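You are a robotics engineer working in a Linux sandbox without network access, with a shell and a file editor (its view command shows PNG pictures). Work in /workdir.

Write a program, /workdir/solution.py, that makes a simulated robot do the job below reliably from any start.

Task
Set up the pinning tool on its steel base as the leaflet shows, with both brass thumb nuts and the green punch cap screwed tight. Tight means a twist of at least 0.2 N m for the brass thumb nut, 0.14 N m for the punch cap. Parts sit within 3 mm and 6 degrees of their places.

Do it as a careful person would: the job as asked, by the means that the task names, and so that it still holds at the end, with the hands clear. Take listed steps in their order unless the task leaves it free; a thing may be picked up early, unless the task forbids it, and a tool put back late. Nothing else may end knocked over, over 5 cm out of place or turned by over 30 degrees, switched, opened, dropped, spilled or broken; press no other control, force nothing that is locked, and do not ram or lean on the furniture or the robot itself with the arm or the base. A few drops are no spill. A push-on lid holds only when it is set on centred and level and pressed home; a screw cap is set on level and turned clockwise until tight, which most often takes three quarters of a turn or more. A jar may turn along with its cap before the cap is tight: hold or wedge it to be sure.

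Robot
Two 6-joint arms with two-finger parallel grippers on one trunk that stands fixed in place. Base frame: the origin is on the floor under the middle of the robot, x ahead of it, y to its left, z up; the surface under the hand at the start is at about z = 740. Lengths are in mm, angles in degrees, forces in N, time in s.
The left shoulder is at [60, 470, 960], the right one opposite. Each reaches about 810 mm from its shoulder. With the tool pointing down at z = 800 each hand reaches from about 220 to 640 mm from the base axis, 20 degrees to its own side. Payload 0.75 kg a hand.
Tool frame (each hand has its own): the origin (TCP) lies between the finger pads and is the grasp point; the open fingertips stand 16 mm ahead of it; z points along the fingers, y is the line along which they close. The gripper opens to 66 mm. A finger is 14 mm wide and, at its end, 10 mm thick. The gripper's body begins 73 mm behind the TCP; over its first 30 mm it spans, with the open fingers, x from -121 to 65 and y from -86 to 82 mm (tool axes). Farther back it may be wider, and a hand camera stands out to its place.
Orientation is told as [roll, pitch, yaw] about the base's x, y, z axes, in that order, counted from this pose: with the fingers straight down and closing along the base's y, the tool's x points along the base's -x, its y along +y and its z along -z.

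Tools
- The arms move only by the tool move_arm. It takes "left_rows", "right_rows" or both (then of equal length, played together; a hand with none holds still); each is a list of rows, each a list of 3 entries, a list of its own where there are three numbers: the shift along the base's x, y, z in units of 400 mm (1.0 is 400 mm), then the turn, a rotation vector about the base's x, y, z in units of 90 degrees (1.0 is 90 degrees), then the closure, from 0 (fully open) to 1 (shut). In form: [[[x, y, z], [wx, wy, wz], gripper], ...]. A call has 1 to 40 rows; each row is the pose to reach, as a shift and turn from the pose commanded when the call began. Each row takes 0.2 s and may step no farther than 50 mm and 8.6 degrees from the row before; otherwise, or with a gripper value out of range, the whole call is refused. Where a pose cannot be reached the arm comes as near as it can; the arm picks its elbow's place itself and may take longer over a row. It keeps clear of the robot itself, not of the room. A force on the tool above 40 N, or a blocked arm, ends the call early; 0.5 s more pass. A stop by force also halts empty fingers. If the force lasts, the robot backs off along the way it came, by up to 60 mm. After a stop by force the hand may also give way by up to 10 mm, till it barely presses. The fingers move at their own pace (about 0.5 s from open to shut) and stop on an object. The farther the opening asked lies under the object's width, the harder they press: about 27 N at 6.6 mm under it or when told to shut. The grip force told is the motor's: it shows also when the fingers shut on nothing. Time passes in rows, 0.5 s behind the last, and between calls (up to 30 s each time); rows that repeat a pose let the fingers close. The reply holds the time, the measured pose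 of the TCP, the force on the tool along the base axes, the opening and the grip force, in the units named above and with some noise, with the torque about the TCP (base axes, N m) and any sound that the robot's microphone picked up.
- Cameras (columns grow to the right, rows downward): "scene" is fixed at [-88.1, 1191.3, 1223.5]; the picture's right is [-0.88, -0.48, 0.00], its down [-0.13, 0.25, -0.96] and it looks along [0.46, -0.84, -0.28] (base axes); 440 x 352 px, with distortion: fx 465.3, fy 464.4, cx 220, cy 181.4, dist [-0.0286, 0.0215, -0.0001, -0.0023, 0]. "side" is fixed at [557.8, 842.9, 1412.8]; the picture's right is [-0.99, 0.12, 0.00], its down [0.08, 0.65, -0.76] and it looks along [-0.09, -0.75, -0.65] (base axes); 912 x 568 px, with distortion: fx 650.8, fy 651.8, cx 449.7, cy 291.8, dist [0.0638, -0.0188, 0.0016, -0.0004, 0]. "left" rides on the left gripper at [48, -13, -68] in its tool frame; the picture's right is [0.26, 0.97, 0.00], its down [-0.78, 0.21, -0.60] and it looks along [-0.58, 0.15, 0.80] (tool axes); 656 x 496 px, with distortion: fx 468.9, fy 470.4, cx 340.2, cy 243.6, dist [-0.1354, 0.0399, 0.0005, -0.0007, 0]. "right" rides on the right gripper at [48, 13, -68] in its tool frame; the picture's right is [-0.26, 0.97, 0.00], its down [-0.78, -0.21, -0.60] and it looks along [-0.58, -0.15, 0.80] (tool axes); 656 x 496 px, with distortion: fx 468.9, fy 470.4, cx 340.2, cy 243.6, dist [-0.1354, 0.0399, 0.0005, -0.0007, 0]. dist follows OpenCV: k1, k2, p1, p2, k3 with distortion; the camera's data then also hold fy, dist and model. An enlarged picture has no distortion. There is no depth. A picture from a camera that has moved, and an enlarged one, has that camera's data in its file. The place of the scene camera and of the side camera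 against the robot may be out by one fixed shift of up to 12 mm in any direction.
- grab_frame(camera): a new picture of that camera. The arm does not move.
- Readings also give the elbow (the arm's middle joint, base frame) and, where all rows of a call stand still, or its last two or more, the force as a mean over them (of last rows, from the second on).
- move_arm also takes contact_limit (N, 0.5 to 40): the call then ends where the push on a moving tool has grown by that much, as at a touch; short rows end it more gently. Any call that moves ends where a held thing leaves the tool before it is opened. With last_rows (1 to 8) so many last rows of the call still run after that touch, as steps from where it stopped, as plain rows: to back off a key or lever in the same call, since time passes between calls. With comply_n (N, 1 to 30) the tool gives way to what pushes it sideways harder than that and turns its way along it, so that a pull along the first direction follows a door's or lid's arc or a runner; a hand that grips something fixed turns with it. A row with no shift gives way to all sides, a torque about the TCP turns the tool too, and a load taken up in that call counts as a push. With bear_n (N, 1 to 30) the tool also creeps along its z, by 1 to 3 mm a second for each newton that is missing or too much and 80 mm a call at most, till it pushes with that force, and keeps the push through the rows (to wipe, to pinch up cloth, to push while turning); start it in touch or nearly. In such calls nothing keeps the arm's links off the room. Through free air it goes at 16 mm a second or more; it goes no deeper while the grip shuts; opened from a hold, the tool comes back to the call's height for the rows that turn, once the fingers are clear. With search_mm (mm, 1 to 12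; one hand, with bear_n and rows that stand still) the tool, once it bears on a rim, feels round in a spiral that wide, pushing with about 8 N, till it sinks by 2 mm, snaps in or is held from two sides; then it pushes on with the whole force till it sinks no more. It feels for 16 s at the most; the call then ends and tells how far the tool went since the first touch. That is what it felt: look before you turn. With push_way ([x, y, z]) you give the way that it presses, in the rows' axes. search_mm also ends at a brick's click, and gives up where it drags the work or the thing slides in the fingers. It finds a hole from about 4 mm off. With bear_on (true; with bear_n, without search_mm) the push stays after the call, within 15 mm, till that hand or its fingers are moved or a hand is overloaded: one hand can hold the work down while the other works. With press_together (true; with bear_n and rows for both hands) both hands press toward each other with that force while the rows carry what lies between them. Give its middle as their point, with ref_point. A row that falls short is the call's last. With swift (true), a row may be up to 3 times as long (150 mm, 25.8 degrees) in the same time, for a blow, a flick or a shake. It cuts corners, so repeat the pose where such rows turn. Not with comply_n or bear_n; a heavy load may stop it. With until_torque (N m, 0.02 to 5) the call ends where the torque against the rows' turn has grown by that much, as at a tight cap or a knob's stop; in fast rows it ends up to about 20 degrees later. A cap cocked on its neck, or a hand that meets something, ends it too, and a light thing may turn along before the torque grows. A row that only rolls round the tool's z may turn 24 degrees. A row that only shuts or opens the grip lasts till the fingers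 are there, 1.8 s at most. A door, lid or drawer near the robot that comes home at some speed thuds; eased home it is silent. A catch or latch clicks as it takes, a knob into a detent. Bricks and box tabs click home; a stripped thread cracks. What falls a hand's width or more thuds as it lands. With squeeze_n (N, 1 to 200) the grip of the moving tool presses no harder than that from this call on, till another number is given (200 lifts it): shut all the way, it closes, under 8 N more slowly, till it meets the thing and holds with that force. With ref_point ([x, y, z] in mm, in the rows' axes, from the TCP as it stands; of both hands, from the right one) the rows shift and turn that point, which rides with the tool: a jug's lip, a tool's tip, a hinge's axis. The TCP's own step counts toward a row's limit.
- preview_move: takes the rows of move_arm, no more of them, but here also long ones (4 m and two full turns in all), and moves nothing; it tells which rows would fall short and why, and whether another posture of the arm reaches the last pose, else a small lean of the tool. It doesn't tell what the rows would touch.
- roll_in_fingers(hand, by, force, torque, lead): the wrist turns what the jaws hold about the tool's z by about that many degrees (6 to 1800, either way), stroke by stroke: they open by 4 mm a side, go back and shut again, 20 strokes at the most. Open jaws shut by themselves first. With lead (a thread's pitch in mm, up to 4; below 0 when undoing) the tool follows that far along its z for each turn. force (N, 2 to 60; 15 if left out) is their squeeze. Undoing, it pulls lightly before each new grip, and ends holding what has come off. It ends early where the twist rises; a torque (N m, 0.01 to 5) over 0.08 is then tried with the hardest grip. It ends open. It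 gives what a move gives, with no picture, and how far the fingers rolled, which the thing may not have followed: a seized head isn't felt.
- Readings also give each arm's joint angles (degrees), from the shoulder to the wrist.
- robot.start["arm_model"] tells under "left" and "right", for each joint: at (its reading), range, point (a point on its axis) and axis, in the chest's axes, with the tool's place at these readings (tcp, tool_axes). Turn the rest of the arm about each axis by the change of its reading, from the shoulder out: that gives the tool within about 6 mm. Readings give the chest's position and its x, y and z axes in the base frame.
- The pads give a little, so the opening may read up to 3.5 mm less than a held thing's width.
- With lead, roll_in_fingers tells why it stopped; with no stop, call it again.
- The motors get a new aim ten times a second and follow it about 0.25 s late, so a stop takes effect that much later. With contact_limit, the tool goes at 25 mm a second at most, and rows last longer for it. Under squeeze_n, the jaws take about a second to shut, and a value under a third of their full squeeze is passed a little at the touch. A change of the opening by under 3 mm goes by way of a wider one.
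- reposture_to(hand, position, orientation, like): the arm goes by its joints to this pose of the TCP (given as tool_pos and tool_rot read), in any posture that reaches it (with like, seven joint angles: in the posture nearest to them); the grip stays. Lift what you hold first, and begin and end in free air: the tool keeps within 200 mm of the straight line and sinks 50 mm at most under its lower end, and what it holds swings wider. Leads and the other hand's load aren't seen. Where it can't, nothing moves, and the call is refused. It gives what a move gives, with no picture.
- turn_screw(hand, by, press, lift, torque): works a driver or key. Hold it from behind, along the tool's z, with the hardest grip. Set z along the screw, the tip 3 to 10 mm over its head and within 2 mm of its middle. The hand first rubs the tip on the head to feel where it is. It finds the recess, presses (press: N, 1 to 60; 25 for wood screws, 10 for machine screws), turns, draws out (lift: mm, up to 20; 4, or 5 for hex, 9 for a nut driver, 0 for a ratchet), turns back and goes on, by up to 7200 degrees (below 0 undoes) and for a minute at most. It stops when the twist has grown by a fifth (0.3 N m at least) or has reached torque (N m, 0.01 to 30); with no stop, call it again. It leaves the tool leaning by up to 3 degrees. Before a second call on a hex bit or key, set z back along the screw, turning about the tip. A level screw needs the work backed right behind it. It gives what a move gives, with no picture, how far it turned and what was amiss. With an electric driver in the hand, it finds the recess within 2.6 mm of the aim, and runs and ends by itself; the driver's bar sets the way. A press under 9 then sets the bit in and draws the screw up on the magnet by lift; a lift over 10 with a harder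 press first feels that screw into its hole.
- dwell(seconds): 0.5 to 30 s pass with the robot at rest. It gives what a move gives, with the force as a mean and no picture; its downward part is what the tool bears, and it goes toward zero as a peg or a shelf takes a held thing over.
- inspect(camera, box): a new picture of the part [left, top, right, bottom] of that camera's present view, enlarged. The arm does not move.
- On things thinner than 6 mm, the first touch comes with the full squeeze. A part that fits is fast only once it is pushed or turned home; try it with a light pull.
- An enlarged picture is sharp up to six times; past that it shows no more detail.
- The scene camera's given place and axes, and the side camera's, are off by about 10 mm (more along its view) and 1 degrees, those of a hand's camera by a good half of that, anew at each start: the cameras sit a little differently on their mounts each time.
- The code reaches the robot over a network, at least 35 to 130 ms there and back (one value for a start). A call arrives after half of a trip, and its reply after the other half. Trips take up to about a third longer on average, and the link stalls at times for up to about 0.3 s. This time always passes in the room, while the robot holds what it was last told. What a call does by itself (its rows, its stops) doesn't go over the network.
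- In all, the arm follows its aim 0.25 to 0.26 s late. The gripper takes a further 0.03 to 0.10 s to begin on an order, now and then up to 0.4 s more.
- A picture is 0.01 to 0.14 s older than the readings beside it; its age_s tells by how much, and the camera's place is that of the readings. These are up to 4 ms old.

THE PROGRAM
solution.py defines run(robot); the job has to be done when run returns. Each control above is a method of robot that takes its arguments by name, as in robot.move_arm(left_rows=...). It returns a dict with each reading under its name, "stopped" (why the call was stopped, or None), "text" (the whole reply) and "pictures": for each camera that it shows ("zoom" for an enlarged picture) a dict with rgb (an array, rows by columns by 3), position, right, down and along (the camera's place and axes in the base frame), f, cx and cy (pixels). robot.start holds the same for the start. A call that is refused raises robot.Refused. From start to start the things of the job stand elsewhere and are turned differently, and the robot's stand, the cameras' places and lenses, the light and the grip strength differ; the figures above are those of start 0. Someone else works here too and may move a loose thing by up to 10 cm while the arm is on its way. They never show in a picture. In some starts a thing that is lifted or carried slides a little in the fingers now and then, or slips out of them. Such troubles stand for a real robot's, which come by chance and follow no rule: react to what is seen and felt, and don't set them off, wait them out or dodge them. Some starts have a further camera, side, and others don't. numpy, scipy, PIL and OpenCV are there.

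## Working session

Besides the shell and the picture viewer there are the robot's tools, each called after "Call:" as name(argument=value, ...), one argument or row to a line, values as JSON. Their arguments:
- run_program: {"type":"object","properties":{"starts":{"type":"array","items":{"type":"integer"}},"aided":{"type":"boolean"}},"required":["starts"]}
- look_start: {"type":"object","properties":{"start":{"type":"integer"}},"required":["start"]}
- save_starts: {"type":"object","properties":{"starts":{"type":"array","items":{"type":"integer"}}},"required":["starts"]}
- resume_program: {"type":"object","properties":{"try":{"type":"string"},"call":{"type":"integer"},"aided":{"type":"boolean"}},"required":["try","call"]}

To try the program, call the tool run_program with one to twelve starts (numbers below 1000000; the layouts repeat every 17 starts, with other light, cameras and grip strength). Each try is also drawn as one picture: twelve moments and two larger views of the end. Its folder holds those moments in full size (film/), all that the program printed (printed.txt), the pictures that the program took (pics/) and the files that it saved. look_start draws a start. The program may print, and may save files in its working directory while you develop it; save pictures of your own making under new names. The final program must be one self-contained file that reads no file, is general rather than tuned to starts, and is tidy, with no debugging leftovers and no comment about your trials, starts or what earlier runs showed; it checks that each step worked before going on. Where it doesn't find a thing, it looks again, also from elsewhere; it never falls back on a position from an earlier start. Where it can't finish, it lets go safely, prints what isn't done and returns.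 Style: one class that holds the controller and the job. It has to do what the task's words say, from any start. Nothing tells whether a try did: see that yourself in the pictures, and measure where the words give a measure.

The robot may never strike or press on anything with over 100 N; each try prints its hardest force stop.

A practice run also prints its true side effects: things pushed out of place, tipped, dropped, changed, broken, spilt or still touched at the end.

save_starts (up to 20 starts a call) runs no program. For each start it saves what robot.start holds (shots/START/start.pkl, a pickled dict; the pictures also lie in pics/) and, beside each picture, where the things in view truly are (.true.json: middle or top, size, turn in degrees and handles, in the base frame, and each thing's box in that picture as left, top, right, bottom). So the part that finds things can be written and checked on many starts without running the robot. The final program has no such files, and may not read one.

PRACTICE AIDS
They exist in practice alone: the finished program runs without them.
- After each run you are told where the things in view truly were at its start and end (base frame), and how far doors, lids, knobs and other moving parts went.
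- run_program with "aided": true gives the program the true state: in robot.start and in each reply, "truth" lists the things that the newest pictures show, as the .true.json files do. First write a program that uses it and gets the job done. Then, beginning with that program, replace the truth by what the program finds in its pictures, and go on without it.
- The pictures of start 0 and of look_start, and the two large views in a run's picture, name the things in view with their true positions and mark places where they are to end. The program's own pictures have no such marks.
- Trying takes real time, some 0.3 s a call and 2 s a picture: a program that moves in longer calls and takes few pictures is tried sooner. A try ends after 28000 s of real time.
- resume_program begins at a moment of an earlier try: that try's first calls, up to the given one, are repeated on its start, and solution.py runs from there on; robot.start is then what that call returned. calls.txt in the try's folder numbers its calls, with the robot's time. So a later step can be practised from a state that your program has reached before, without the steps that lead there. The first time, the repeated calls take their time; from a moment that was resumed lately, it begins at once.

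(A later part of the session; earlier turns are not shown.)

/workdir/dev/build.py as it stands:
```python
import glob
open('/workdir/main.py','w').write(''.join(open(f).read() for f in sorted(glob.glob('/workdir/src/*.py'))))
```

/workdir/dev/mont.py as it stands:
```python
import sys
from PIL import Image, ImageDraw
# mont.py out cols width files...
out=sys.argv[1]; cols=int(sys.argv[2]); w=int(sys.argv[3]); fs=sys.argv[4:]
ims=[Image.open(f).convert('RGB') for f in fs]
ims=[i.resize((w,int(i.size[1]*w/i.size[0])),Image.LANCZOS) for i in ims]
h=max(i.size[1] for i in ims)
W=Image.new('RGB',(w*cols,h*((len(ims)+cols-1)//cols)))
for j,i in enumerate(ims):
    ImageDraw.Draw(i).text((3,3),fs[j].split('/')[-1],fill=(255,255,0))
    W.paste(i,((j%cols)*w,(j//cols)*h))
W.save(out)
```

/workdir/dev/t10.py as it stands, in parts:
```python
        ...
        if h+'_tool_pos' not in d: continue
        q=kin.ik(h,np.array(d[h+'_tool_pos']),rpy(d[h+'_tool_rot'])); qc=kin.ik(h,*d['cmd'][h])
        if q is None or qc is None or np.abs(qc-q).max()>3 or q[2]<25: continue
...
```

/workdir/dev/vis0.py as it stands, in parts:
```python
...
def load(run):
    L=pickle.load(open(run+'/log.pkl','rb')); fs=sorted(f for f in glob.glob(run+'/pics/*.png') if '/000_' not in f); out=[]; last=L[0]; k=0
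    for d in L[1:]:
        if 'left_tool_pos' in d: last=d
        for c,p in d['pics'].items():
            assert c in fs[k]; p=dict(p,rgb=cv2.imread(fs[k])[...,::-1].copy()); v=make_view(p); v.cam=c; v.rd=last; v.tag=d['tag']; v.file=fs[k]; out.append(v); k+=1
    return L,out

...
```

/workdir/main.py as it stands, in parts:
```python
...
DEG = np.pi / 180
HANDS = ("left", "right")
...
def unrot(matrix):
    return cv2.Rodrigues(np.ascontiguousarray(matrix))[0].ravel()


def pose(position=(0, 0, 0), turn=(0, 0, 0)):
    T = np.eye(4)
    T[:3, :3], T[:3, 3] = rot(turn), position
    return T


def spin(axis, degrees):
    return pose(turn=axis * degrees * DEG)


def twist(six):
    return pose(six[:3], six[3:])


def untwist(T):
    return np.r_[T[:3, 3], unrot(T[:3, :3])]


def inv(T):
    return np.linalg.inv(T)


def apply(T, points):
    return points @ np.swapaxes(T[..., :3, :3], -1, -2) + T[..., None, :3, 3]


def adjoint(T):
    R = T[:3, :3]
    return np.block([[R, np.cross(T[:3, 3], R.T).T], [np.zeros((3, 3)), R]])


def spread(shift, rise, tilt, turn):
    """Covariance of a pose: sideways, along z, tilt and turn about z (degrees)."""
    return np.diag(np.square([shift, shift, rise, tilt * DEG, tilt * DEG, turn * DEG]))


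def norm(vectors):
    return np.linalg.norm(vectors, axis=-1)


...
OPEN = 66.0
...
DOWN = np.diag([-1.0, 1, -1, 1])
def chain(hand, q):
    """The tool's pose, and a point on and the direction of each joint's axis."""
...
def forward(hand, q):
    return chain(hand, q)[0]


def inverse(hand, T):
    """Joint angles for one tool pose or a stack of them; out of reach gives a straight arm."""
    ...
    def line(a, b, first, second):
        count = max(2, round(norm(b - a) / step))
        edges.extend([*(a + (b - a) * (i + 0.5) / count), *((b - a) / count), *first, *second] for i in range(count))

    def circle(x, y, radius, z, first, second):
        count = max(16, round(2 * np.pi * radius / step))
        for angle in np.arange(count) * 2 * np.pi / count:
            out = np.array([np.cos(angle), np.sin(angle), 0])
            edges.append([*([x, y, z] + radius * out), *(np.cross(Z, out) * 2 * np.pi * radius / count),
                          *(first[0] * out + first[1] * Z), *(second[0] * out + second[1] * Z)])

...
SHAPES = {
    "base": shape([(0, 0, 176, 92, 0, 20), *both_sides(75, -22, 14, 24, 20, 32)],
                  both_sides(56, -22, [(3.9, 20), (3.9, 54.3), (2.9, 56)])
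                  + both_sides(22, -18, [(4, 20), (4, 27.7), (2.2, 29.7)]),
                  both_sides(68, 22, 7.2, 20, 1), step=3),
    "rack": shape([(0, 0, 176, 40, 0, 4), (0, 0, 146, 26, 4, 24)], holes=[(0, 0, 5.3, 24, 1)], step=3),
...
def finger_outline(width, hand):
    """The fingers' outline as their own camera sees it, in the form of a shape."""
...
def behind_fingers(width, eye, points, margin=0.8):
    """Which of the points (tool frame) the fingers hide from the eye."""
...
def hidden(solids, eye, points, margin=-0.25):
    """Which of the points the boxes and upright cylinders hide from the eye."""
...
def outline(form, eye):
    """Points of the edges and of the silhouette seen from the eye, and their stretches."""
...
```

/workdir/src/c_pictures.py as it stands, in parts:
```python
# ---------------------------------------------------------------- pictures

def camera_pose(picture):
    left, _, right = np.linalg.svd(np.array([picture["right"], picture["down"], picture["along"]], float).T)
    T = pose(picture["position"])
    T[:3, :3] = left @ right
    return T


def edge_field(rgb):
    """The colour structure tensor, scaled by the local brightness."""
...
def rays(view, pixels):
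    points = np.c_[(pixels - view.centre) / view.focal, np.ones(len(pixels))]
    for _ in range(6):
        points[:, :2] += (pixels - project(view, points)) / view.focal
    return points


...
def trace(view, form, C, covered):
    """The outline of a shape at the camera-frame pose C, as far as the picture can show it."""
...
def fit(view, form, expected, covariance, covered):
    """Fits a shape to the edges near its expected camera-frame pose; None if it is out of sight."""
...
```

Call:
run_program(
  starts=[0,3,4,7,12,14,16],
  aided=true,
)

```text
start 0: the program ran to its end; ended at 56 s after 38 calls; force stops 0; side effects: none; picture: runs/009_start0/film.png
truly, at the start (base frame, mm): tool base middle [476.0, 100.0, 768.0], turned -90.0 degrees; nest block middle [460.0, -108.0, 746.0], turned -151.0 degrees; anvil bush middle [400.0, 46.0, 752.0], turned 151.0 degrees; strap clamp middle [554.0, -101.0, 744.0], turned 108.0 degrees; guide pillar middle [626.0, 368.0, 788.0], turned -90.0 degrees; die spring middle [725.0, 444.0, 760.0], turned 57.0 degrees; strap clamp middle [393.0, -20.0, 744.0], turned -4.0 degrees; guide pillar middle [626.0, 252.0, 788.0], turned -90.0 degrees; die spring middle [449.0, 222.0, 760.0], turned 41.0 degrees; top bar middle [628.0, -72.0, 752.0], turned -92.0 degrees; punch middle [608.0, 67.0, 746.0], turned 46.0 degrees; brass thumb nut middle [718.0, 356.0, 747.0], turned -101.0 degrees; brass thumb nut middle [398.0, 235.0, 747.0], turned 66.0 degrees; punch cap middle [456.0, 315.0, 757.0], turned 75.0 degrees; yellow plug middle [405.0, -309.0, 746.0], turned 0.0 degrees; blue plug middle [440.0, -321.0, 746.0], turned 0.0 degrees
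truly, at the end (base frame, mm): tool base middle [476.0, 100.0, 768.0], turned -90.0 degrees; nest block middle [460.0, -108.0, 746.0], turned -151.0 degrees; anvil bush middle [400.0, 46.0, 752.0], turned 151.0 degrees; strap clamp middle [554.0, -101.0, 744.0], turned 108.0 degrees; guide pillar middle [626.0, 368.0, 788.0], turned -90.0 degrees; die spring middle [725.0, 444.0, 760.0], turned 57.0 degrees; strap clamp middle [393.0, -20.0, 744.0], turned -4.0 degrees; guide pillar middle [626.0, 252.0, 788.0], turned -90.0 degrees; die spring middle [449.0, 222.0, 760.0], turned 41.0 degrees; top bar middle [628.0, -72.0, 752.0], turned -92.0 degrees; punch middle [608.0, 67.0, 746.0], turned 46.0 degrees; brass thumb nut middle [718.0, 356.0, 747.0], turned -101.0 degrees; brass thumb nut middle [398.0, 235.0, 747.0], turned 66.0 degrees; punch cap middle [456.0, 315.0, 757.0], turned 75.0 degrees; white plug middle [512.0, -309.0, 746.0], turned -180.0 degrees; green plug middle [545.0, -321.0, 746.0], turned 0.0 degrees

start 3: the program ran to its end; ended at 56 s after 38 calls; force stops 0; side effects: none; picture: runs/009_start3/film.png
truly, at the start (base frame, mm): tool base middle [412.0, 84.0, 768.0], turned 176.0 degrees; nest block middle [313.0, -189.0, 746.0], turned 111.0 degrees; anvil bush middle [438.0, 431.0, 752.0], turned -71.0 degrees; strap clamp middle [282.0, -7.0, 744.0], turned -93.0 degrees; guide pillar middle [476.0, 368.0, 788.0], turned -90.0 degrees; die spring middle [411.0, 279.0, 760.0], turned -170.0 degrees; strap clamp middle [434.0, -81.0, 744.0], turned -135.0 degrees; guide pillar middle [476.0, 252.0, 788.0], turned -90.0 degrees; die spring middle [276.0, 128.0, 760.0], turned -156.0 degrees; top bar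 middle [467.0, -193.0, 752.0], turned 16.0 degrees; punch middle [319.0, 357.0, 746.0], turned -1.0 degrees; brass thumb nut middle [282.0, 267.0, 747.0], turned -79.0 degrees; brass thumb nut middle [339.0, 208.0, 747.0], turned -178.0 degrees; punch cap middle [631.0, 400.0, 757.0], turned 64.0 degrees; white plug middle [362.0, -309.0, 746.0], turned -180.0 degrees; yellow plug middle [255.0, -309.0, 746.0], turned 0.0 degrees
truly, at the end (base frame, mm): tool base middle [412.0, 84.0, 768.0], turned 176.0 degrees; nest block middle [313.0, -189.0, 746.0], turned 111.0 degrees; anvil bush middle [438.0, 431.0, 752.0], turned -71.0 degrees; strap clamp middle [282.0, -7.0, 744.0], turned -93.0 degrees; guide pillar middle [476.0, 368.0, 788.0], turned -90.0 degrees; die spring middle [411.0, 279.0, 760.0], turned -170.0 degrees; strap clamp middle [434.0, -81.0, 744.0], turned -135.0 degrees; guide pillar middle [476.0, 252.0, 788.0], turned -90.0 degrees; die spring middle [276.0, 128.0, 760.0], turned -156.0 degrees; top bar middle [467.0, -193.0, 752.0], turned 16.0 degrees; punch middle [319.0, 357.0, 746.0], turned -1.0 degrees; brass thumb nut middle [282.0, 267.0, 747.0], turned -79.0 degrees; brass thumb nut middle [339.0, 208.0, 747.0], turned -178.0 degrees; punch cap middle [631.0, 400.0, 757.0], turned 64.0 degrees; green plug middle [395.0, -321.0, 746.0], turned 0.0 degrees; wiring chart middle [679.0, -395.0, 894.0], turned -90.0 degrees

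start 4: the program ran to its end; ended at 55 s after 38 calls; force stops 0; side effects: none; picture: runs/009_start4/film.png
truly, at the start (base frame, mm): tool base middle [361.0, 10.0, 768.0], turned 170.0 degrees; nest block middle [333.0, -172.0, 746.0], turned -60.0 degrees; anvil bush middle [346.0, 326.0, 752.0], turned -137.0 degrees; strap clamp middle [611.0, -182.0, 744.0], turned -71.0 degrees; guide pillar middle [526.0, 368.0, 788.0], turned -90.0 degrees; die spring middle [562.0, 258.0, 760.0], turned 161.0 degrees; strap clamp middle [508.0, -118.0, 744.0], turned -12.0 degrees; guide pillar middle [526.0, 252.0, 788.0], turned -90.0 degrees; die spring middle [411.0, 427.0, 760.0], turned -89.0 degrees; top bar middle [515.0, 60.0, 752.0], turned -74.0 degrees; punch middle [397.0, 175.0, 746.0], turned 29.0 degrees; brass thumb nut middle [508.0, 178.0, 747.0], turned 0.0 degrees; brass thumb nut middle [293.0, 196.0, 747.0], turned 36.0 degrees; punch cap middle [713.0, 358.0, 757.0], turned -77.0 degrees; white plug middle [412.0, -309.0, 746.0], turned -180.0 degrees; blue plug middle [340.0, -321.0, 746.0], turned 0.0 degrees
truly, at the end (base frame, mm): tool base middle [361.0, 10.0, 768.0], turned 170.0 degrees; nest block middle [333.0, -172.0, 746.0], turned -60.0 degrees; anvil bush middle [346.0, 326.0, 752.0], turned -137.0 degrees; strap clamp middle [611.0, -182.0, 744.0], turned -71.0 degrees; guide pillar middle [526.0, 368.0, 788.0], turned -90.0 degrees; die spring middle [562.0, 258.0, 760.0], turned 161.0 degrees; strap clamp middle [508.0, -118.0, 744.0], turned -12.0 degrees; guide pillar middle [526.0, 252.0, 788.0], turned -90.0 degrees; die spring middle [411.0, 427.0, 760.0], turned -89.0 degrees; top bar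 middle [515.0, 60.0, 752.0], turned -74.0 degrees; punch middle [397.0, 175.0, 746.0], turned 29.0 degrees; brass thumb nut middle [508.0, 178.0, 747.0], turned 0.0 degrees; brass thumb nut middle [293.0, 196.0, 747.0], turned 36.0 degrees; punch cap middle [713.0, 358.0, 757.0], turned -77.0 degrees; green plug middle [445.0, -321.0, 746.0], turned 0.0 degrees; white plug middle [412.0, -309.0, 746.0], turned -180.0 degrees

start 7: the program ran to its end; ended at 56 s after 38 calls; force stops 0; side effects: none; picture: runs/009_start7/film.png
truly, at the start (base frame, mm): tool base middle [511.0, 83.0, 768.0], turned -92.0 degrees; nest block middle [518.0, -252.0, 746.0], turned -45.0 degrees; anvil bush middle [420.0, 181.0, 752.0], turned 127.0 degrees; strap clamp middle [396.0, -73.0, 744.0], turned -39.0 degrees; guide pillar middle [626.0, 318.0, 788.0], turned -90.0 degrees; die spring middle [540.0, 289.0, 760.0], turned -101.0 degrees; strap clamp middle [421.0, -201.0, 744.0], turned -77.0 degrees; guide pillar middle [626.0, 202.0, 788.0], turned -90.0 degrees; die spring middle [548.0, 217.0, 760.0], turned -143.0 degrees; top bar middle [551.0, -148.0, 752.0], turned 174.0 degrees; punch middle [768.0, 359.0, 746.0], turned -121.0 degrees; brass thumb nut middle [635.0, -37.0, 747.0], turned 57.0 degrees; brass thumb nut middle [493.0, 218.0, 747.0], turned 177.0 degrees; punch cap middle [610.0, 27.0, 757.0], turned 71.0 degrees; jack board middle [335.0, 685.0, 748.0], turned -98.0 degrees; brown mailer right inner wall middle [355.0, 806.0, 741.0], turned to 0.0 degrees (shut 90.0, open 0.0)
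truly, at the end (base frame, mm): tool base middle [511.0, 83.0, 768.0], turned -92.0 degrees; nest block middle [518.0, -252.0, 746.0], turned -45.0 degrees; anvil bush middle [420.0, 181.0, 752.0], turned 127.0 degrees; strap clamp middle [396.0, -73.0, 744.0], turned -39.0 degrees; guide pillar middle [626.0, 318.0, 788.0], turned -90.0 degrees; die spring middle [540.0, 289.0, 760.0], turned -101.0 degrees; strap clamp middle [421.0, -201.0, 744.0], turned -77.0 degrees; guide pillar middle [626.0, 202.0, 788.0], turned -90.0 degrees; die spring middle [548.0, 217.0, 760.0], turned -143.0 degrees; top bar middle [551.0, -148.0, 752.0], turned 174.0 degrees; punch middle [768.0, 359.0, 746.0], turned -121.0 degrees; brass thumb nut middle [635.0, -37.0, 747.0], turned 57.0 degrees; brass thumb nut middle [493.0, 218.0, 747.0], turned 177.0 degrees; punch cap middle [610.0, 27.0, 757.0], turned 71.0 degrees; white plug middle [512.0, -359.0, 746.0], turned -180.0 degrees; green plug middle [545.0, -371.0, 746.0], turned 0.0 degrees
truly, parts that move: brown mailer right inner wall turns from 90 (shut) to 0 (open) degrees: 0 at the start, 0 to 0 on the way, 0 at the end

start 12: the program ran to its end; ended at 54 s after 38 calls; force stops 0; side effects: none; picture: runs/009_start12/film.png
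truly, at the start (base frame, mm): tool base middle [376.0, 272.0, 768.0], turned 169.0 degrees; nest block middle [302.0, 80.0, 746.0], turned 79.0 degrees; anvil bush middle [399.0, 513.0, 752.0], turned -140.0 degrees; strap clamp middle [405.0, -173.0, 744.0], turned 146.0 degrees; guide pillar middle [526.0, 418.0, 788.0], turned -90.0 degrees; die spring middle [446.0, 446.0, 760.0], turned -84.0 degrees; strap clamp middle [558.0, -137.0, 744.0], turned 10.0 degrees; guide pillar middle [526.0, 302.0, 788.0], turned -90.0 degrees; die spring middle [412.0, 45.0, 760.0], turned 100.0 degrees; top bar middle [504.0, -3.0, 752.0], turned 82.0 degrees; punch middle [424.0, 392.0, 746.0], turned 95.0 degrees; brass thumb nut middle [405.0, 103.0, 747.0], turned 55.0 degrees; brass thumb nut middle [413.0, -93.0, 747.0], turned 116.0 degrees; punch cap middle [372.0, 172.0, 757.0], turned 87.0 degrees; yellow plug middle [305.0, -259.0, 746.0], turned 0.0 degrees; blue plug middle [340.0, -271.0, 746.0], turned 0.0 degrees
truly, at the end (base frame, mm): tool base middle [376.0, 272.0, 768.0], turned 169.0 degrees; nest block middle [302.0, 80.0, 746.0], turned 79.0 degrees; anvil bush middle [399.0, 513.0, 752.0], turned -140.0 degrees; strap clamp middle [405.0, -173.0, 744.0], turned 146.0 degrees; guide pillar middle [526.0, 418.0, 788.0], turned -90.0 degrees; die spring middle [446.0, 446.0, 760.0], turned -84.0 degrees; strap clamp middle [558.0, -137.0, 744.0], turned 10.0 degrees; guide pillar middle [526.0, 302.0, 788.0], turned -90.0 degrees; die spring middle [412.0, 45.0, 760.0], turned 100.0 degrees; top bar middle [504.0, -3.0, 752.0], turned 82.0 degrees; punch middle [424.0, 392.0, 746.0], turned 95.0 degrees; brass thumb nut middle [405.0, 103.0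, 747.0], turned 55.0 degrees; brass thumb nut middle [413.0, -93.0, 747.0], turned 116.0 degrees; punch cap middle [372.0, 172.0, 757.0], turned 87.0 degrees; green plug middle [445.0, -271.0, 746.0], turned 0.0 degrees; white plug middle [412.0, -259.0, 746.0], turned -180.0 degrees

start 14: the program ran to its end; ended at 57 s after 38 calls; force stops 0; side effects: none; picture: runs/009_start14/film.png
truly, at the start (base frame, mm): tool base middle [433.0, -40.0, 768.0], turned -100.0 degrees; nest block middle [584.0, -3.0, 746.0], turned -8.0 degrees; anvil bush middle [493.0, 101.0, 752.0], turned 145.0 degrees; strap clamp middle [335.0, -191.0, 744.0], turned -93.0 degrees; guide pillar middle [576.0, 268.0, 788.0], turned -90.0 degrees; die spring middle [430.0, 287.0, 760.0], turned 144.0 degrees; strap clamp middle [408.0, -228.0, 744.0], turned 109.0 degrees; guide pillar middle [576.0, 152.0, 788.0], turned -90.0 degrees; die spring middle [358.0, 97.0, 760.0], turned 21.0 degrees; top bar middle [583.0, -295.0, 752.0], turned 103.0 degrees; punch middle [378.0, 183.0, 746.0], turned 97.0 degrees; brass thumb nut middle [542.0, 71.0, 747.0], turned 9.0 degrees; brass thumb nut middle [596.0, -86.0, 747.0], turned -79.0 degrees; punch cap middle [477.0, 182.0, 757.0], turned 127.0 degrees; blue plug middle [390.0, -421.0, 746.0], turned 0.0 degrees; yellow plug middle [355.0, -409.0, 746.0], turned 0.0 degrees
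truly, at the end (base frame, mm): tool base middle [433.0, -40.0, 768.0], turned -100.0 degrees; nest block middle [584.0, -3.0, 746.0], turned -8.0 degrees; anvil bush middle [493.0, 101.0, 752.0], turned 145.0 degrees; strap clamp middle [335.0, -191.0, 744.0], turned -93.0 degrees; guide pillar middle [576.0, 268.0, 788.0], turned -90.0 degrees; die spring middle [430.0, 287.0, 760.0], turned 144.0 degrees; strap clamp middle [408.0, -228.0, 744.0], turned 109.0 degrees; guide pillar middle [576.0, 152.0, 788.0], turned -90.0 degrees; die spring middle [358.0, 97.0, 760.0], turned 21.0 degrees; top bar middle [583.0, -295.0, 752.0], turned 103.0 degrees; punch middle [378.0, 183.0, 746.0], turned 97.0 degrees; brass thumb nut middle [542.0, 71.0, 747.0], turned 9.0 degrees; brass thumb nut middle [596.0, -86.0, 747.0], turned -79.0 degrees; punch cap middle [477.0, 182.0, 757.0], turned 127.0 degrees; white plug middle [462.0, -409.0, 746.0], turned -180.0 degrees; green plug middle [495.0, -421.0, 746.0], turned 0.0 degrees

start 16: the program ran to its end; ended at 56 s after 38 calls; force stops 0; side effects: none; picture: runs/009_start16/film.png
truly, at the start (base frame, mm): tool base middle [379.0, 28.0, 768.0], turned -83.0 degrees; nest block middle [329.0, -197.0, 746.0], turned 84.0 degrees; anvil bush middle [526.0, 444.0, 752.0], turned 58.0 degrees; strap clamp middle [476.0, 161.0, 744.0], turned -110.0 degrees; guide pillar middle [526.0, 368.0, 788.0], turned -90.0 degrees; die spring middle [389.0, 175.0, 760.0], turned -35.0 degrees; strap clamp middle [397.0, -127.0, 744.0], turned -119.0 degrees; guide pillar middle [526.0, 252.0, 788.0], turned -90.0 degrees; die spring middle [547.0, 116.0, 760.0], turned 18.0 degrees; top bar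 middle [280.0, 37.0, 752.0], turned 95.0 degrees; punch middle [557.0, 179.0, 746.0], turned -16.0 degrees; brass thumb nut middle [441.0, 397.0, 747.0], turned -49.0 degrees; brass thumb nut middle [491.0, 47.0, 747.0], turned 20.0 degrees; punch cap middle [324.0, 320.0, 757.0], turned 142.0 degrees; yellow plug middle [305.0, -309.0, 746.0], turned 0.0 degrees; blue plug middle [340.0, -321.0, 746.0], turned 0.0 degrees
truly, at the end (base frame, mm): tool base middle [379.0, 28.0, 768.0], turned -83.0 degrees; nest block middle [329.0, -197.0, 746.0], turned 84.0 degrees; anvil bush middle [526.0, 444.0, 752.0], turned 58.0 degrees; strap clamp middle [476.0, 161.0, 744.0], turned -110.0 degrees; guide pillar middle [526.0, 368.0, 788.0], turned -90.0 degrees; die spring middle [389.0, 175.0, 760.0], turned -35.0 degrees; strap clamp middle [397.0, -127.0, 744.0], turned -119.0 degrees; guide pillar middle [526.0, 252.0, 788.0], turned -90.0 degrees; die spring middle [547.0, 116.0, 760.0], turned 18.0 degrees; top bar middle [280.0, 37.0, 752.0], turned 95.0 degrees; punch middle [557.0, 179.0, 746.0], turned -16.0 degrees; brass thumb nut middle [441.0, 397.0, 747.0], turned -49.0 degrees; brass thumb nut middle [491.0, 47.0, 747.0], turned 20.0 degrees; punch cap middle [324.0, 320.0, 757.0], turned 142.0 degrees; green plug middle [445.0, -321.0, 746.0], turned 0.0 degrees; white plug middle [412.0, -309.0, 746.0], turned -180.0 degrees
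```

```bash
cd /workdir; python3 dev/mont.py v/a.png 5 390 $(ls runs/009_start4/pics/*.png | grep -v /000_); python3 dev/mont.py v/b.png 4 480 $(for s in 0 3 7 12 14 16; do ls runs/009_start$s/pics/*.png | grep -v /000_ | sed -n '5p;8p'; done)
```

```text
(no output)
```

View /workdir/v/a.png

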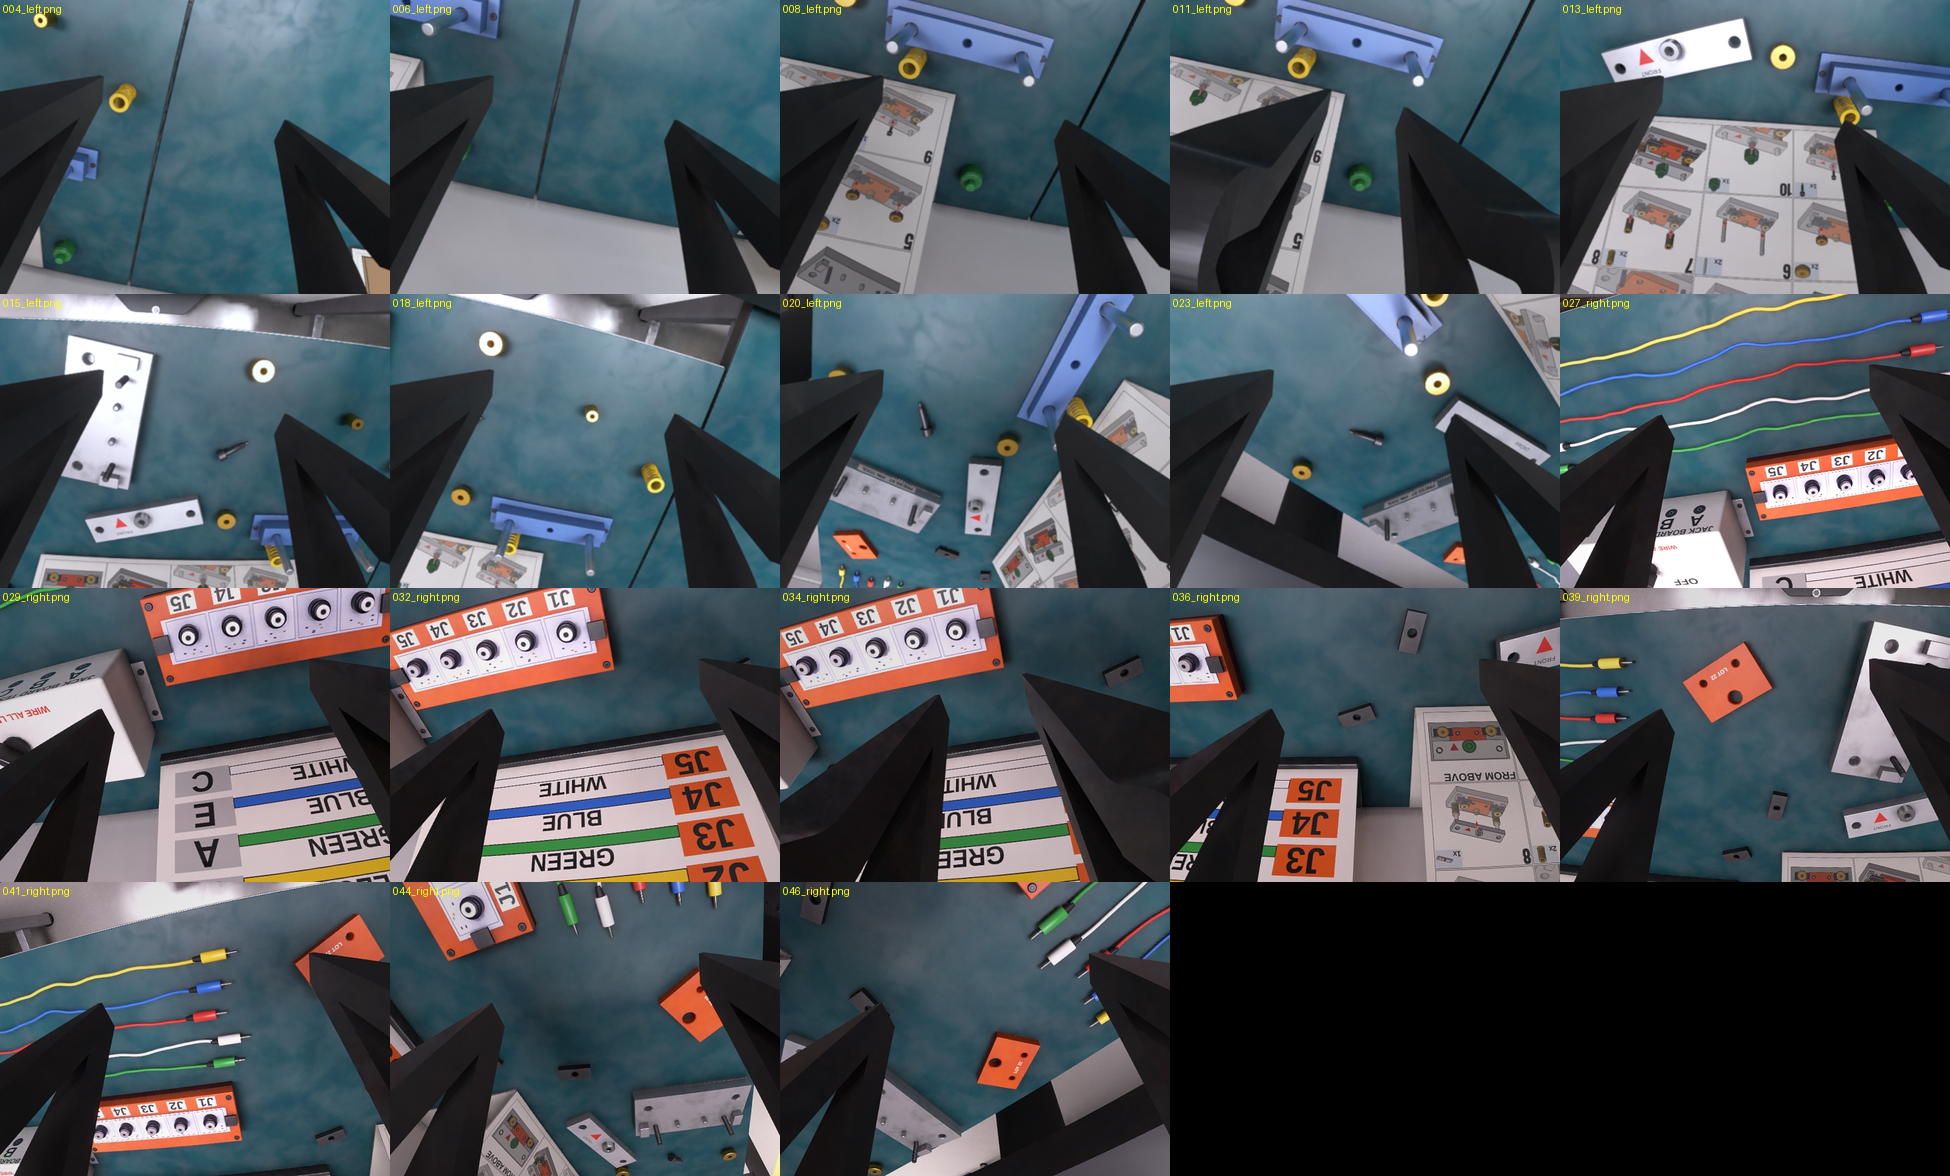

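View /workdir/v/b.png

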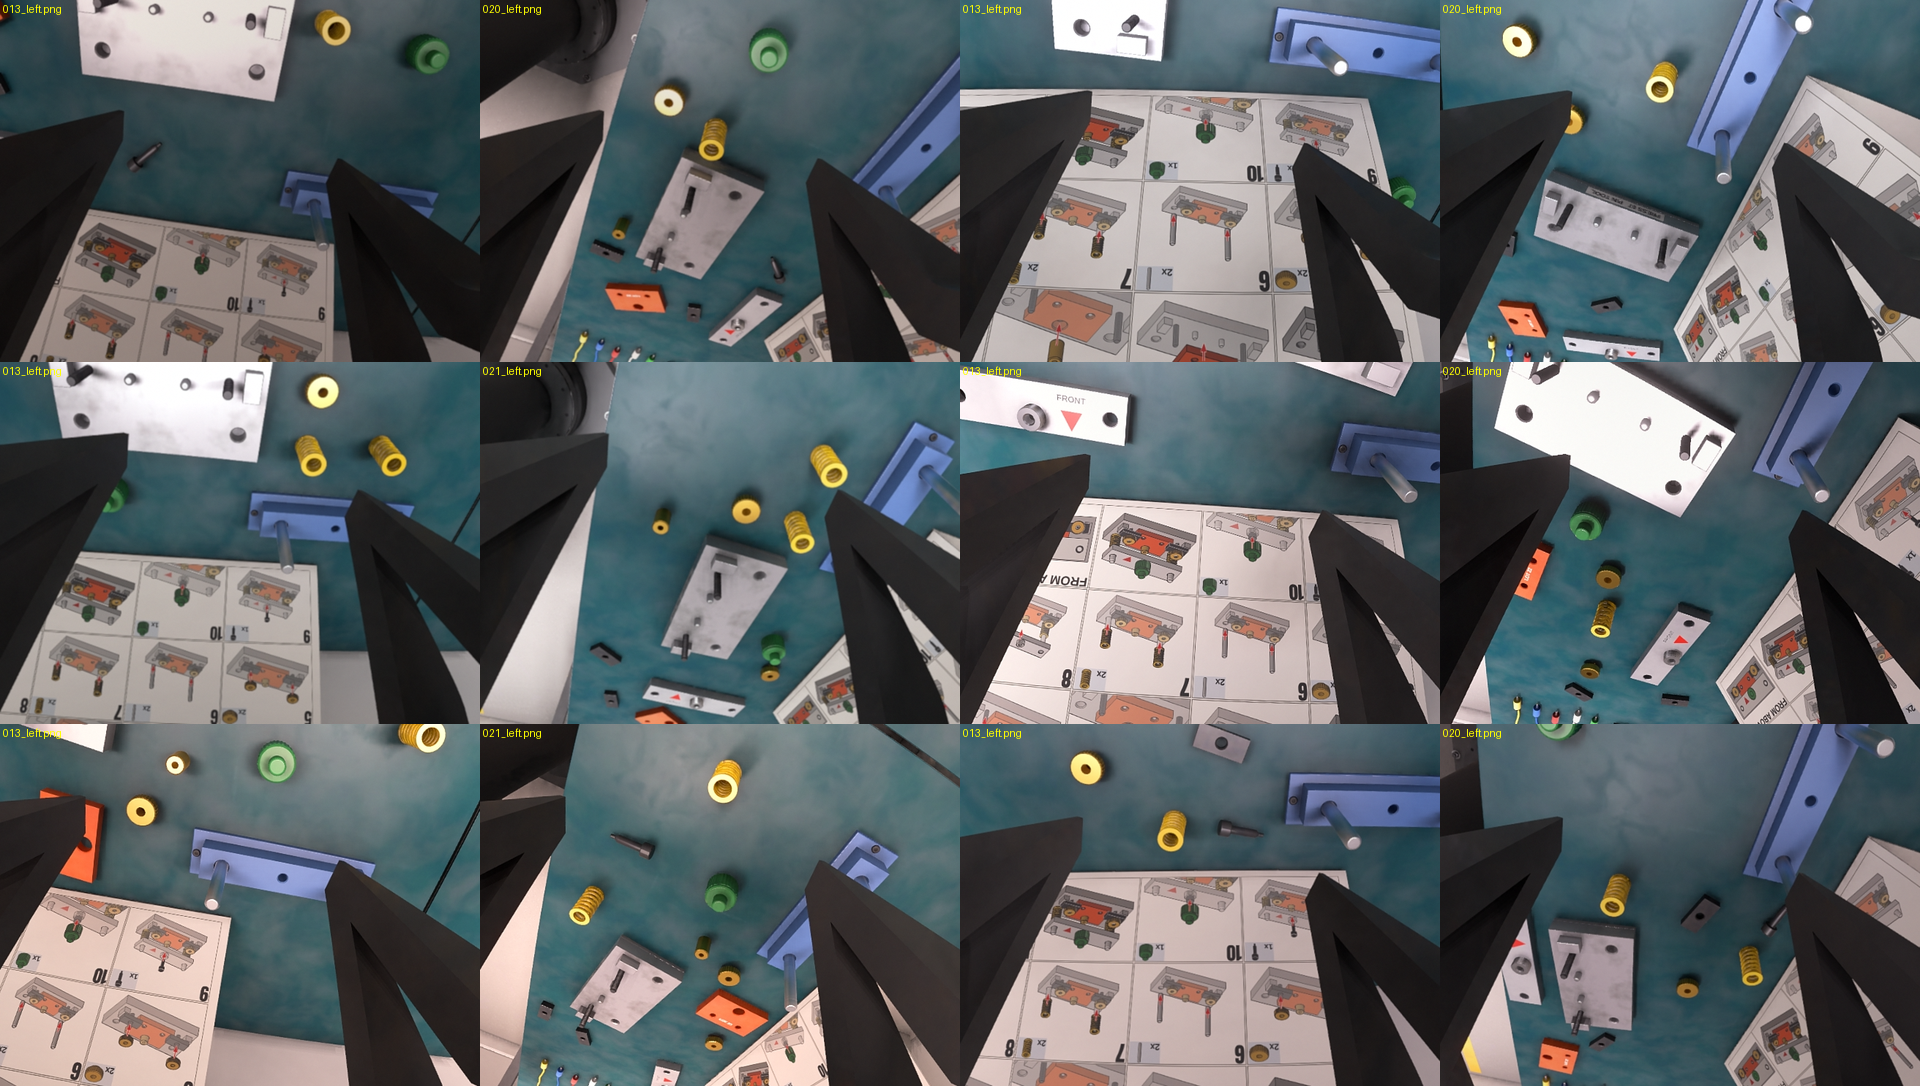

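```bash
cd /workdir; cat >> src/c_pictures.py <<'E'
def edge_pixels(view):
    """The crests of the picture's edges, and a neighbour along the edge for each."""
    xx, xy, yy = cv2.split(view.field)
    strength = np.sqrt(np.hypot(xx - yy, 2 * xy))
    rows, columns = np.nonzero(strength[2:-2, 2:-2] > 0.028)
    rows, columns = rows + 2, columns + 2
    angle = 0.5 * np.arctan2(2 * xy[rows, columns], (xx - yy)[rows, columns])
    du, dv = np.round(np.cos(angle)).astype(int), np.round(np.sin(angle)).astype(int)
    crest = strength[rows, columns] > np.maximum(strength[rows + dv, columns + du], strength[rows - dv, columns - du])
    pixels = np.c_[columns, rows][crest].astype(float)
    return pixels, pixels + np.c_[-np.sin(angle), np.cos(angle)][crest]


HUES = {"orange": (-15, 27), "yellow": (27, 75), "green": (75, 165), "mat": (165, 208), "blue": (208, 255)}


def colour_masks(rgb):
    hue, saturation, value = cv2.split(cv2.cvtColor(cv2.blur(rgb, (2, 2)).astype(np.float32), cv2.COLOR_RGB2HSV))
    hue = (hue + 15) % 360 - 15
    vivid = (saturation > 0.24) & (saturation * value > 11)
    masks = {name: vivid & (hue >= low) & (hue < high) for name, (low, high) in HUES.items()}
    masks["grey"] = ~vivid
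    return masks


def vote(form, rest, edges, count):
    """The likeliest table poses of a shape, by letting level edges vote for its place and turn."""
    points, stretches = outline(form, apply(inv(rest), np.array([[1.0, 2, 3000]]))[0])
    points, stretches = apply(rest, points), stretches @ rest[:3, :3].T
    level = np.abs(stretches[:, 2]) < 0.2 * norm(stretches)
    every = slice(None, None, level.sum() // 70 + 1)
    points, stretches = points[level][every], stretches[level][every]
    cell = np.clip(form.radius / 18, 2.5, 5)
    turns = 1 if form.round and abs(rest[2, 2]) > 0.9 else int(np.clip(form.radius * 1.5, 36, 72))
    hits = edges.foot[:, None] + edges.slope[:, None] * points[:, 2:]
    yaw = edges.angle[:, None] - np.arctan2(stretches[:, 1], stretches[:, 0])
    arm = (points[:, 0] + 1j * points[:, 1]) * np.exp(1j * yaw)
    arm = np.stack([arm.real, arm.imag], -1)
    low = edges.foot.min(0) - 30
    size = ((edges.foot.max(0) + 30 - low) / cell).astype(int) + 1
    weights, tally = edges.length[:, None] * norm(stretches), np.zeros(turns * size.prod(), np.float32)
    for centres, angles in ((hits - arm, yaw), (hits + arm, yaw + np.pi)):
        index = np.round((centres - low) / cell).astype(int)
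        inside = ((index >= 0) & (index < size)).all(-1)
        flat = (np.round(angles / (2 * np.pi) * turns).astype(int) % turns * size[0] + index[..., 0]) * size[1]
        np.add.at(tally, (flat + index[..., 1])[inside], weights[inside].astype(np.float32))
    tally = np.array([cv2.GaussianBlur(layer, (3, 3), 0) for layer in tally.reshape(turns, *size)])
    tally += 0.5 * (np.roll(tally, 1, 0) + np.roll(tally, -1, 0))
    found = []
    for _ in range(count):
        k, i, j = np.unravel_index(tally.argmax(), tally.shape)
        found.append(pose([*(low + cell * np.array([i, j])), 0]) @ spin(Z, 360 * k / turns) @ rest)
        near = round(max(8, form.radius / 4) / cell)
        tally[np.arange(k - 3, k + 4) % turns, max(i - near, 0):i + near + 1, max(j - near, 0):j + near + 1] = 0
    return found


E
cat > src/d_job.py <<'E'
# ---------------------------------------------------------------- the job

KINDS = {"leaflet": (1, "grey"), "rack": (1, "blue"), "base": (1, "grey"), "nest": (1, "orange"),
         "bar": (1, "grey"), "spring": (2, "yellow"), "cap": (1, "green"), "nut": (2, "yellow"),
         "bush": (1, "yellow"), "clamp": (2, "grey"), "punch": (1, "grey"), "pillar": (2, "grey")}
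UPRIGHT = np.eye(4)
RESTS = {"leaflet": [spin(X, 54)], "punch": [pose([-22, 0, 2]) @ spin(Y, 81.5)]}


class Trouble(Exception):
    """A step did not go as planned."""


class PinningToolJob:
    """Controller for both arms, the estimate of the scene, and the steps of the leaflet."""

    def __init__(self, robot):
        self.robot = robot
        self.table = 740.0
        self.arms = {}
        for index, hand in enumerate(HANDS):
            tool = self.tool_reading(robot.start, hand)
            mount = inv(tool) @ camera_pose(robot.start["pictures"][hand])
            q = inverse(hand, tool)
            self.arms[hand] = Record(q=q, command=q, bias=np.zeros(6), side=np.zeros(6), closure=0.0, width=OPEN,
                                     told_mount=mount, mount=mount, offset=np.zeros(6), wander=np.zeros(6),
                                     q_seen=q, slot=1 + 18 * index, held=None)
        self.things = [Record(kind=kind, form=SHAPES[kind], pose=None, holder=None, placed=False, misses=0)
                       for kind, (count, _) in KINDS.items() for _ in range(count)]
        for index, thing in enumerate(self.things):
            thing.slot = slice(37 + 6 * index, 43 + 6 * index)
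        self.reset_covariance()

    @staticmethod
    def tool_reading(reply, hand):
        roll, pitch, yaw = reply[hand + "_tool_rot"]
        return pose(reply[hand + "_tool_pos"]) @ spin(Z, yaw) @ spin(Y, pitch) @ spin(X, roll) @ DOWN

    # ------------------------------------------------------------ the estimate

    def reset_covariance(self):
        """State: table height; per arm joint offsets, their wander and the camera mount; all things."""
        arm = np.r_[np.radians([1.5, 1.2, 1.2, 3, 2, 2]), [0.06 * DEG] * 6, 3, 3, 5, [0.8 * DEG] * 3]
        self.covariance = np.diag(np.r_[2, arm, arm, np.zeros(6 * len(self.things))] ** 2)
        for thing in self.known():
            self.put(thing, thing.pose, spread(30, 0.1, 0.1, 5))

    def known(self, kind=None):
        return [thing for thing in self.things if thing.pose is not None and kind in (None, thing.kind)]

    def put(self, thing, T, covariance):
        """Gives a thing a new pose, with an uncertainty told along the world's axes."""
        thing.pose, thing.misses = T, 0
        own = adjoint(pose(turn=-unrot(T[:3, :3])))
        rates = np.eye(len(self.covariance))
        rates[thing.slot] = 0
        rates[thing.slot, 0] = own[:, 2]
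        self.covariance = rates @ self.covariance @ rates.T
        self.covariance[thing.slot, thing.slot] += own @ covariance @ own.T

    def tool(self, hand, q=None):
        """Where the tool truly is at these joint readings."""
        arm = self.arms[hand]
        return forward(hand, (arm.q if q is None else q) + arm.offset + arm.wander)

    def camera(self, view):
        """The camera's pose, and how its error depends on the state."""
        arm = self.arms[view.hand]
        tool, points, axes = chain(view.hand, view.q + arm.offset + arm.wander)
        T = tool @ arm.mount
        joints = adjoint(inv(T)) @ np.c_[np.cross(points, axes), axes].T
        rates = np.zeros((6, len(self.covariance)))
        rates[:, arm.slot:arm.slot + 18] = np.c_[joints, joints, np.eye(6)]
        return T, rates

    def correct(self, rates, result):
        """Kalman update with the information that a fit has gained."""
        shared = self.covariance @ rates.T
        gain = shared @ inv(np.eye(6) + result.information @ rates @ shared)
        change = gain @ result.pull
        self.covariance -= gain @ result.information @ shared.T
        self.covariance = (self.covariance + self.covariance.T) / 2
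        self.table += change[0]
        for arm in self.arms.values():
            offset, wander, mount = change[arm.slot:arm.slot + 18].reshape(3, 6)
            arm.offset, arm.wander, arm.mount = arm.offset + offset, arm.wander + wander, arm.mount @ twist(mount)
        for thing in self.known():
            thing.pose = thing.pose @ twist(change[thing.slot])

    def let_wander(self, view):
        """Part of the joints' error is new after a change of posture."""
        arm = self.arms[view.hand]
        kept = 0.9 * np.exp(-norm(view.q - arm.q_seen) / (30 * DEG))
        part = slice(arm.slot + 6, arm.slot + 12)
        self.covariance[part] *= kept
        self.covariance[:, part] *= kept
        self.covariance[part, part] += (1 - kept**2) * (0.06 * DEG) ** 2 * np.eye(6)
        arm.wander, arm.q_seen = arm.wander * kept, view.q

    # ------------------------------------------------------------ seeing

    def make_view(self, hand, picture):
        arm = self.arms[hand]
        return Record(hand=hand, width=arm.width, q=inverse(hand, camera_pose(picture) @ inv(arm.told_mount)),
                      rgb=picture["rgb"], field=edge_field(picture["rgb"]), colours=colour_masks(picture["rgb"]),
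                      focal=np.array([picture["f"], picture.get("fy", picture["f"])]),
                      centre=np.array([picture["cx"], picture["cy"]]), dist=picture.get("dist", np.zeros(5)))

    def cover(self, view, apart=None, margin=0.5):
        """A test of which camera-frame points lie behind the fingers or behind other things."""
        mount, camera = self.arms[view.hand].mount, self.camera(view)[0]
        others = [(thing.form, inv(thing.pose) @ (mount if thing.holder else camera)) for thing in self.known()
                  if thing is not apart and thing.holder in (None, view.hand)]

        def covered(points):
            result = behind_fingers(view.width, mount[:3, 3], apply(mount, points), margin + 0.3)
            for form, T in others:
                local, eye = apply(T, points), T[:3, 3]
                near = norm(np.cross(local - eye, form.middle - eye)) < (form.radius + 4) * norm(local - eye)
                if near.any():
                    result[near] |= hidden(form.solids, eye, local[near], margin)
            return result
        return covered

    def measure(self, view, thing, extra=np.zeros((6, 6))):
        """Fits a known thing in a view, with some extra uncertainty along its own axes."""
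        camera, camera_rates = self.camera(view)
        C = inv(camera) @ thing.pose
        middle = apply(C, thing.form.middle[None])[0]
        if (np.abs(middle[:2]) > middle[2] * np.array([0.9, 0.65]) + 1.4 * thing.form.radius).any():
            return None
        rates = -adjoint(inv(C)) @ camera_rates
        rates[:, thing.slot] += np.eye(6)
        result = fit(view, thing.form, C, rates @ self.covariance @ rates.T + extra, self.cover(view, thing))
        if result is None or result.share < 0.25 or result.length < 60:
            return None
        result.rates = rates
        return result

    def colour_share(self, view, kind, result):
        pixels = result.line.pixels
        inner = np.vstack([pixels + (pixels.mean(0) - pixels) * depth for depth in (0.1, 0.25)]).round().astype(int)
        return view.colours[KINDS[kind][1]][inner[:, 1], inner[:, 0]].mean()

    def absorb(self, view):
        """Refines the estimate with every known thing that the view shows."""
        self.let_wander(view)
        results = {}
        for thing in sorted(self.known(), key=lambda thing: (thing.kind == "leaflet", -thing.form.radius)):
            result = self.measure(view, thing)
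            if result is not None:
                results[thing.slot.start] = result
                if result.score > 0.5:
                    self.correct(result.rates, result)
        return results

    def calibrate_mount(self, view):
        arm = self.arms[view.hand]
        rates = np.zeros((6, len(self.covariance)))
        rates[:, arm.slot + 12:arm.slot + 18] = -adjoint(arm.mount)
        result = fit(view, finger_outline(view.width, view.hand), inv(arm.mount), rates @ self.covariance @ rates.T,
                     lambda points: np.zeros(len(points), bool))
        if result is not None and result.score > 0.55:
            self.correct(rates, result)
        return result

    def loose_edges(self, views):
        """Edges near the mat that no known thing explains, as rays and directions over the table."""
        rows = []
        for view in views:
            pixels, neighbours = edge_pixels(view)
            near_mat = cv2.blur(view.colours["mat"].astype(np.float32), (151, 151)) > 0.01
            keep = near_mat[pixels[:, 1].astype(int), pixels[:, 0].astype(int)] & (np.arange(len(pixels)) % 2 == 0)
            camera = self.camera(view)[0]
            ray, beside = rays(view, pixels[keep]), rays(view, neighbours[keep])
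            way = ray @ camera[:3, :3].T
            depth = (self.table - camera[2, 3]) / np.minimum(way[:, 2], -0.05)
            foot = camera[:2, 3] + way[:, :2] * depth[:, None]
            along = np.cross(np.cross(ray, beside) @ camera[:3, :3].T, Z)
            keep = (depth < 600) & ~self.cover(view, margin=2.0)(ray * depth[:, None])
            keep &= (np.abs(foot - [520, 80]) < [380, 640]).all(1)
            rows.append(np.c_[foot, way[:, :2] / way[:, 2:], np.arctan2(along[:, 1], along[:, 0]), depth][keep])
        rows = np.vstack(rows)
        rows = rows[::len(rows) // 9000 + 1]
        return Record(foot=rows[:, :2], slope=rows[:, 2:4], angle=rows[:, 4], length=np.sqrt(rows[:, 5]))


E
python3 dev/build.py
cat > dev/off.py <<'E'
import sys,glob,pickle,json,time; sys.path[:0]=['/workdir','/workdir/dev']
from main import *
import main
from vis0 import grid
np.set_printoptions(precision=2,suppress=True,linewidth=200)
NAME={'tool base':'base','nest block':'nest','anvil bush':'bush','strap clamp':'clamp','brass thumb nut':'nut','guide pillar':'pillar','die spring':'spring','top bar':'bar','punch':'punch','punch cap':'cap','leaflet':'leaflet'}
def load(run,cls=PinningToolJob):
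    L=pickle.load(open(run+'/log.pkl','rb')); fs=sorted(f for f in glob.glob(run+'/pics/*.png') if '/000_' not in f)
    job=cls(Record(start={**L[0],'pictures':L[0]['pics']})); V=[]; k=0; truth={}
    for d in L:
        for t in d.get('truth',[]):
            if t['name'] in NAME: truth[(NAME[t['name']],tuple(t['centre']))]=t
        if d is L[0]: continue
        for h in HANDS:
            if h+'_width' in d: job.arms[h].width=d[h+'_width']
        for c,p in d['pics'].items():
            v=job.make_view(c,dict(p,rgb=cv2.imread(fs[k])[...,::-1].copy())); v.file=fs[k]; V.append(v); k+=1
    return job,V,[(k[0],t) for k,t in truth.items()]
def true_pose(kind,t):
    c=t['centre']
    if kind=='punch': return pose([c[0],c[1],740])@spin(Z,t['yaw']+90)@RESTS['punch'][0]
    return pose([c[0],c[1],t['foot_top_z'][0]])@spin(Z,t['yaw'])
def draw(job,v,items=None,scale=1,gamma=.8):
    im=cv2.resize((255*(v.rgb[...,::-1]/255.)**gamma).astype(np.uint8),None,fx=scale,fy=scale,interpolation=cv2.INTER_CUBIC if scale>1 else cv2.INTER_AREA); cam=job.camera(v)[0]
    if items is None: items=[(t.form,(inv(job.arms[v.hand].mount) if t.holder else inv(cam))@t.pose,job.cover(v,t),(255,0,255)) for t in job.known() if t.holder in(None,v.hand)]
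    for form,C,cov,col in items:
        for u in trace(v,form,C,cov).pixels: cv2.circle(im,tuple(np.round(((u+.5)*scale-.5)*8).astype(int).tolist()),5,col,-1,cv2.LINE_AA,3)
    return im
E
cat > dev/u1.py <<'E'
from off import *
for s in(0,3,4,7,12,14,16):
    job,V,truth=load(f'runs/009_start{s}')
    for h in HANDS:
        vs=[v for v in V if v.hand==h]; sc=[job.calibrate_mount(vs[i]).score for i in(0,2,3,5)]; a=job.arms[h]
        print(s,h,np.array(sc),untwist(inv(a.told_mount)@a.mount)*[1,1,1,57,57,57],np.sqrt(np.diag(job.covariance)[a.slot+12:a.slot+18])*[1,1,1,57,57,57])
E
python3 dev/u1.py
```

```text
0 left [0.86 0.39 0.26 0.48] [10.16 -5.48 -1.9   0.37 -1.45  2.01] [0.33 0.19 0.1  0.13 0.19 0.04]
0 right [0.98 0.94 0.87 0.63] [-0.8   3.28  2.06  0.25 -0.94 -0.45] [0.11 0.07 0.04 0.05 0.07 0.02]
3 left [0.84 0.73 0.07 0.8 ] [ 7.69  0.39 -0.85  0.55 -1.15  1.18] [0.18 0.11 0.06 0.07 0.1  0.02]
3 right [0.84 0.84 0.05 0.83] [-1.52  2.49  1.54  0.43  0.74 -1.05] [0.16 0.11 0.06 0.07 0.09 0.03]
4 left [0.98 0.94 0.96 0.94] [ 1.94  0.02 -4.46  0.67  0.75  0.02] [0.12 0.08 0.05 0.05 0.07 0.02]
4 right [0.58 0.55 0.09 0.55] [ 2.88  0.78  0.82  1.18 -0.85  1.05] [0.22 0.16 0.1  0.1  0.13 0.03]
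7 left [0.98 0.98 0.93 0.87] [ 2.24  3.75 -1.91 -0.12 -0.04  0.21] [0.12 0.08 0.04 0.05 0.07 0.02]
7 right [0.54 0.46 0.94 0.93] [ 3.93 -9.23 10.92  0.15 -0.7   0.3 ] [0.16 0.09 0.06 0.07 0.1  0.03]
12 left [0.99 0.98 0.92 0.92] [ 1.87 -0.18 -0.31  0.59 -0.19  0.25] [0.11 0.07 0.04 0.05 0.07 0.02]
12 right [0.48 0.41 0.96 0.96] [ 1.66  5.88  6.83  0.18 -0.62  0.02] [0.15 0.09 0.06 0.06 0.09 0.03]
14 left [0.62 0.51 0.17 0.46] [ 7.22  4.48 -0.49  0.91  0.96 -1.52] [0.41 0.23 0.14 0.16 0.23 0.04]
14 right [0.93 0.96 0.91 0.97] [ 5.81  4.14  1.72 -0.28 -0.09 -0.  ] [0.1  0.07 0.04 0.05 0.06 0.02]
16 left [0.97 0.97 0.86 0.95] [ 2.57 -1.96  0.45  0.08  0.04  0.23] [0.11 0.07 0.04 0.05 0.07 0.02]
16 right [0.93 0.96 0.8  0.91] [-0.28 -8.47  1.36 -0.15 -0.14  0.04] [0.11 0.07 0.04 0.05 0.07 0.02]
```

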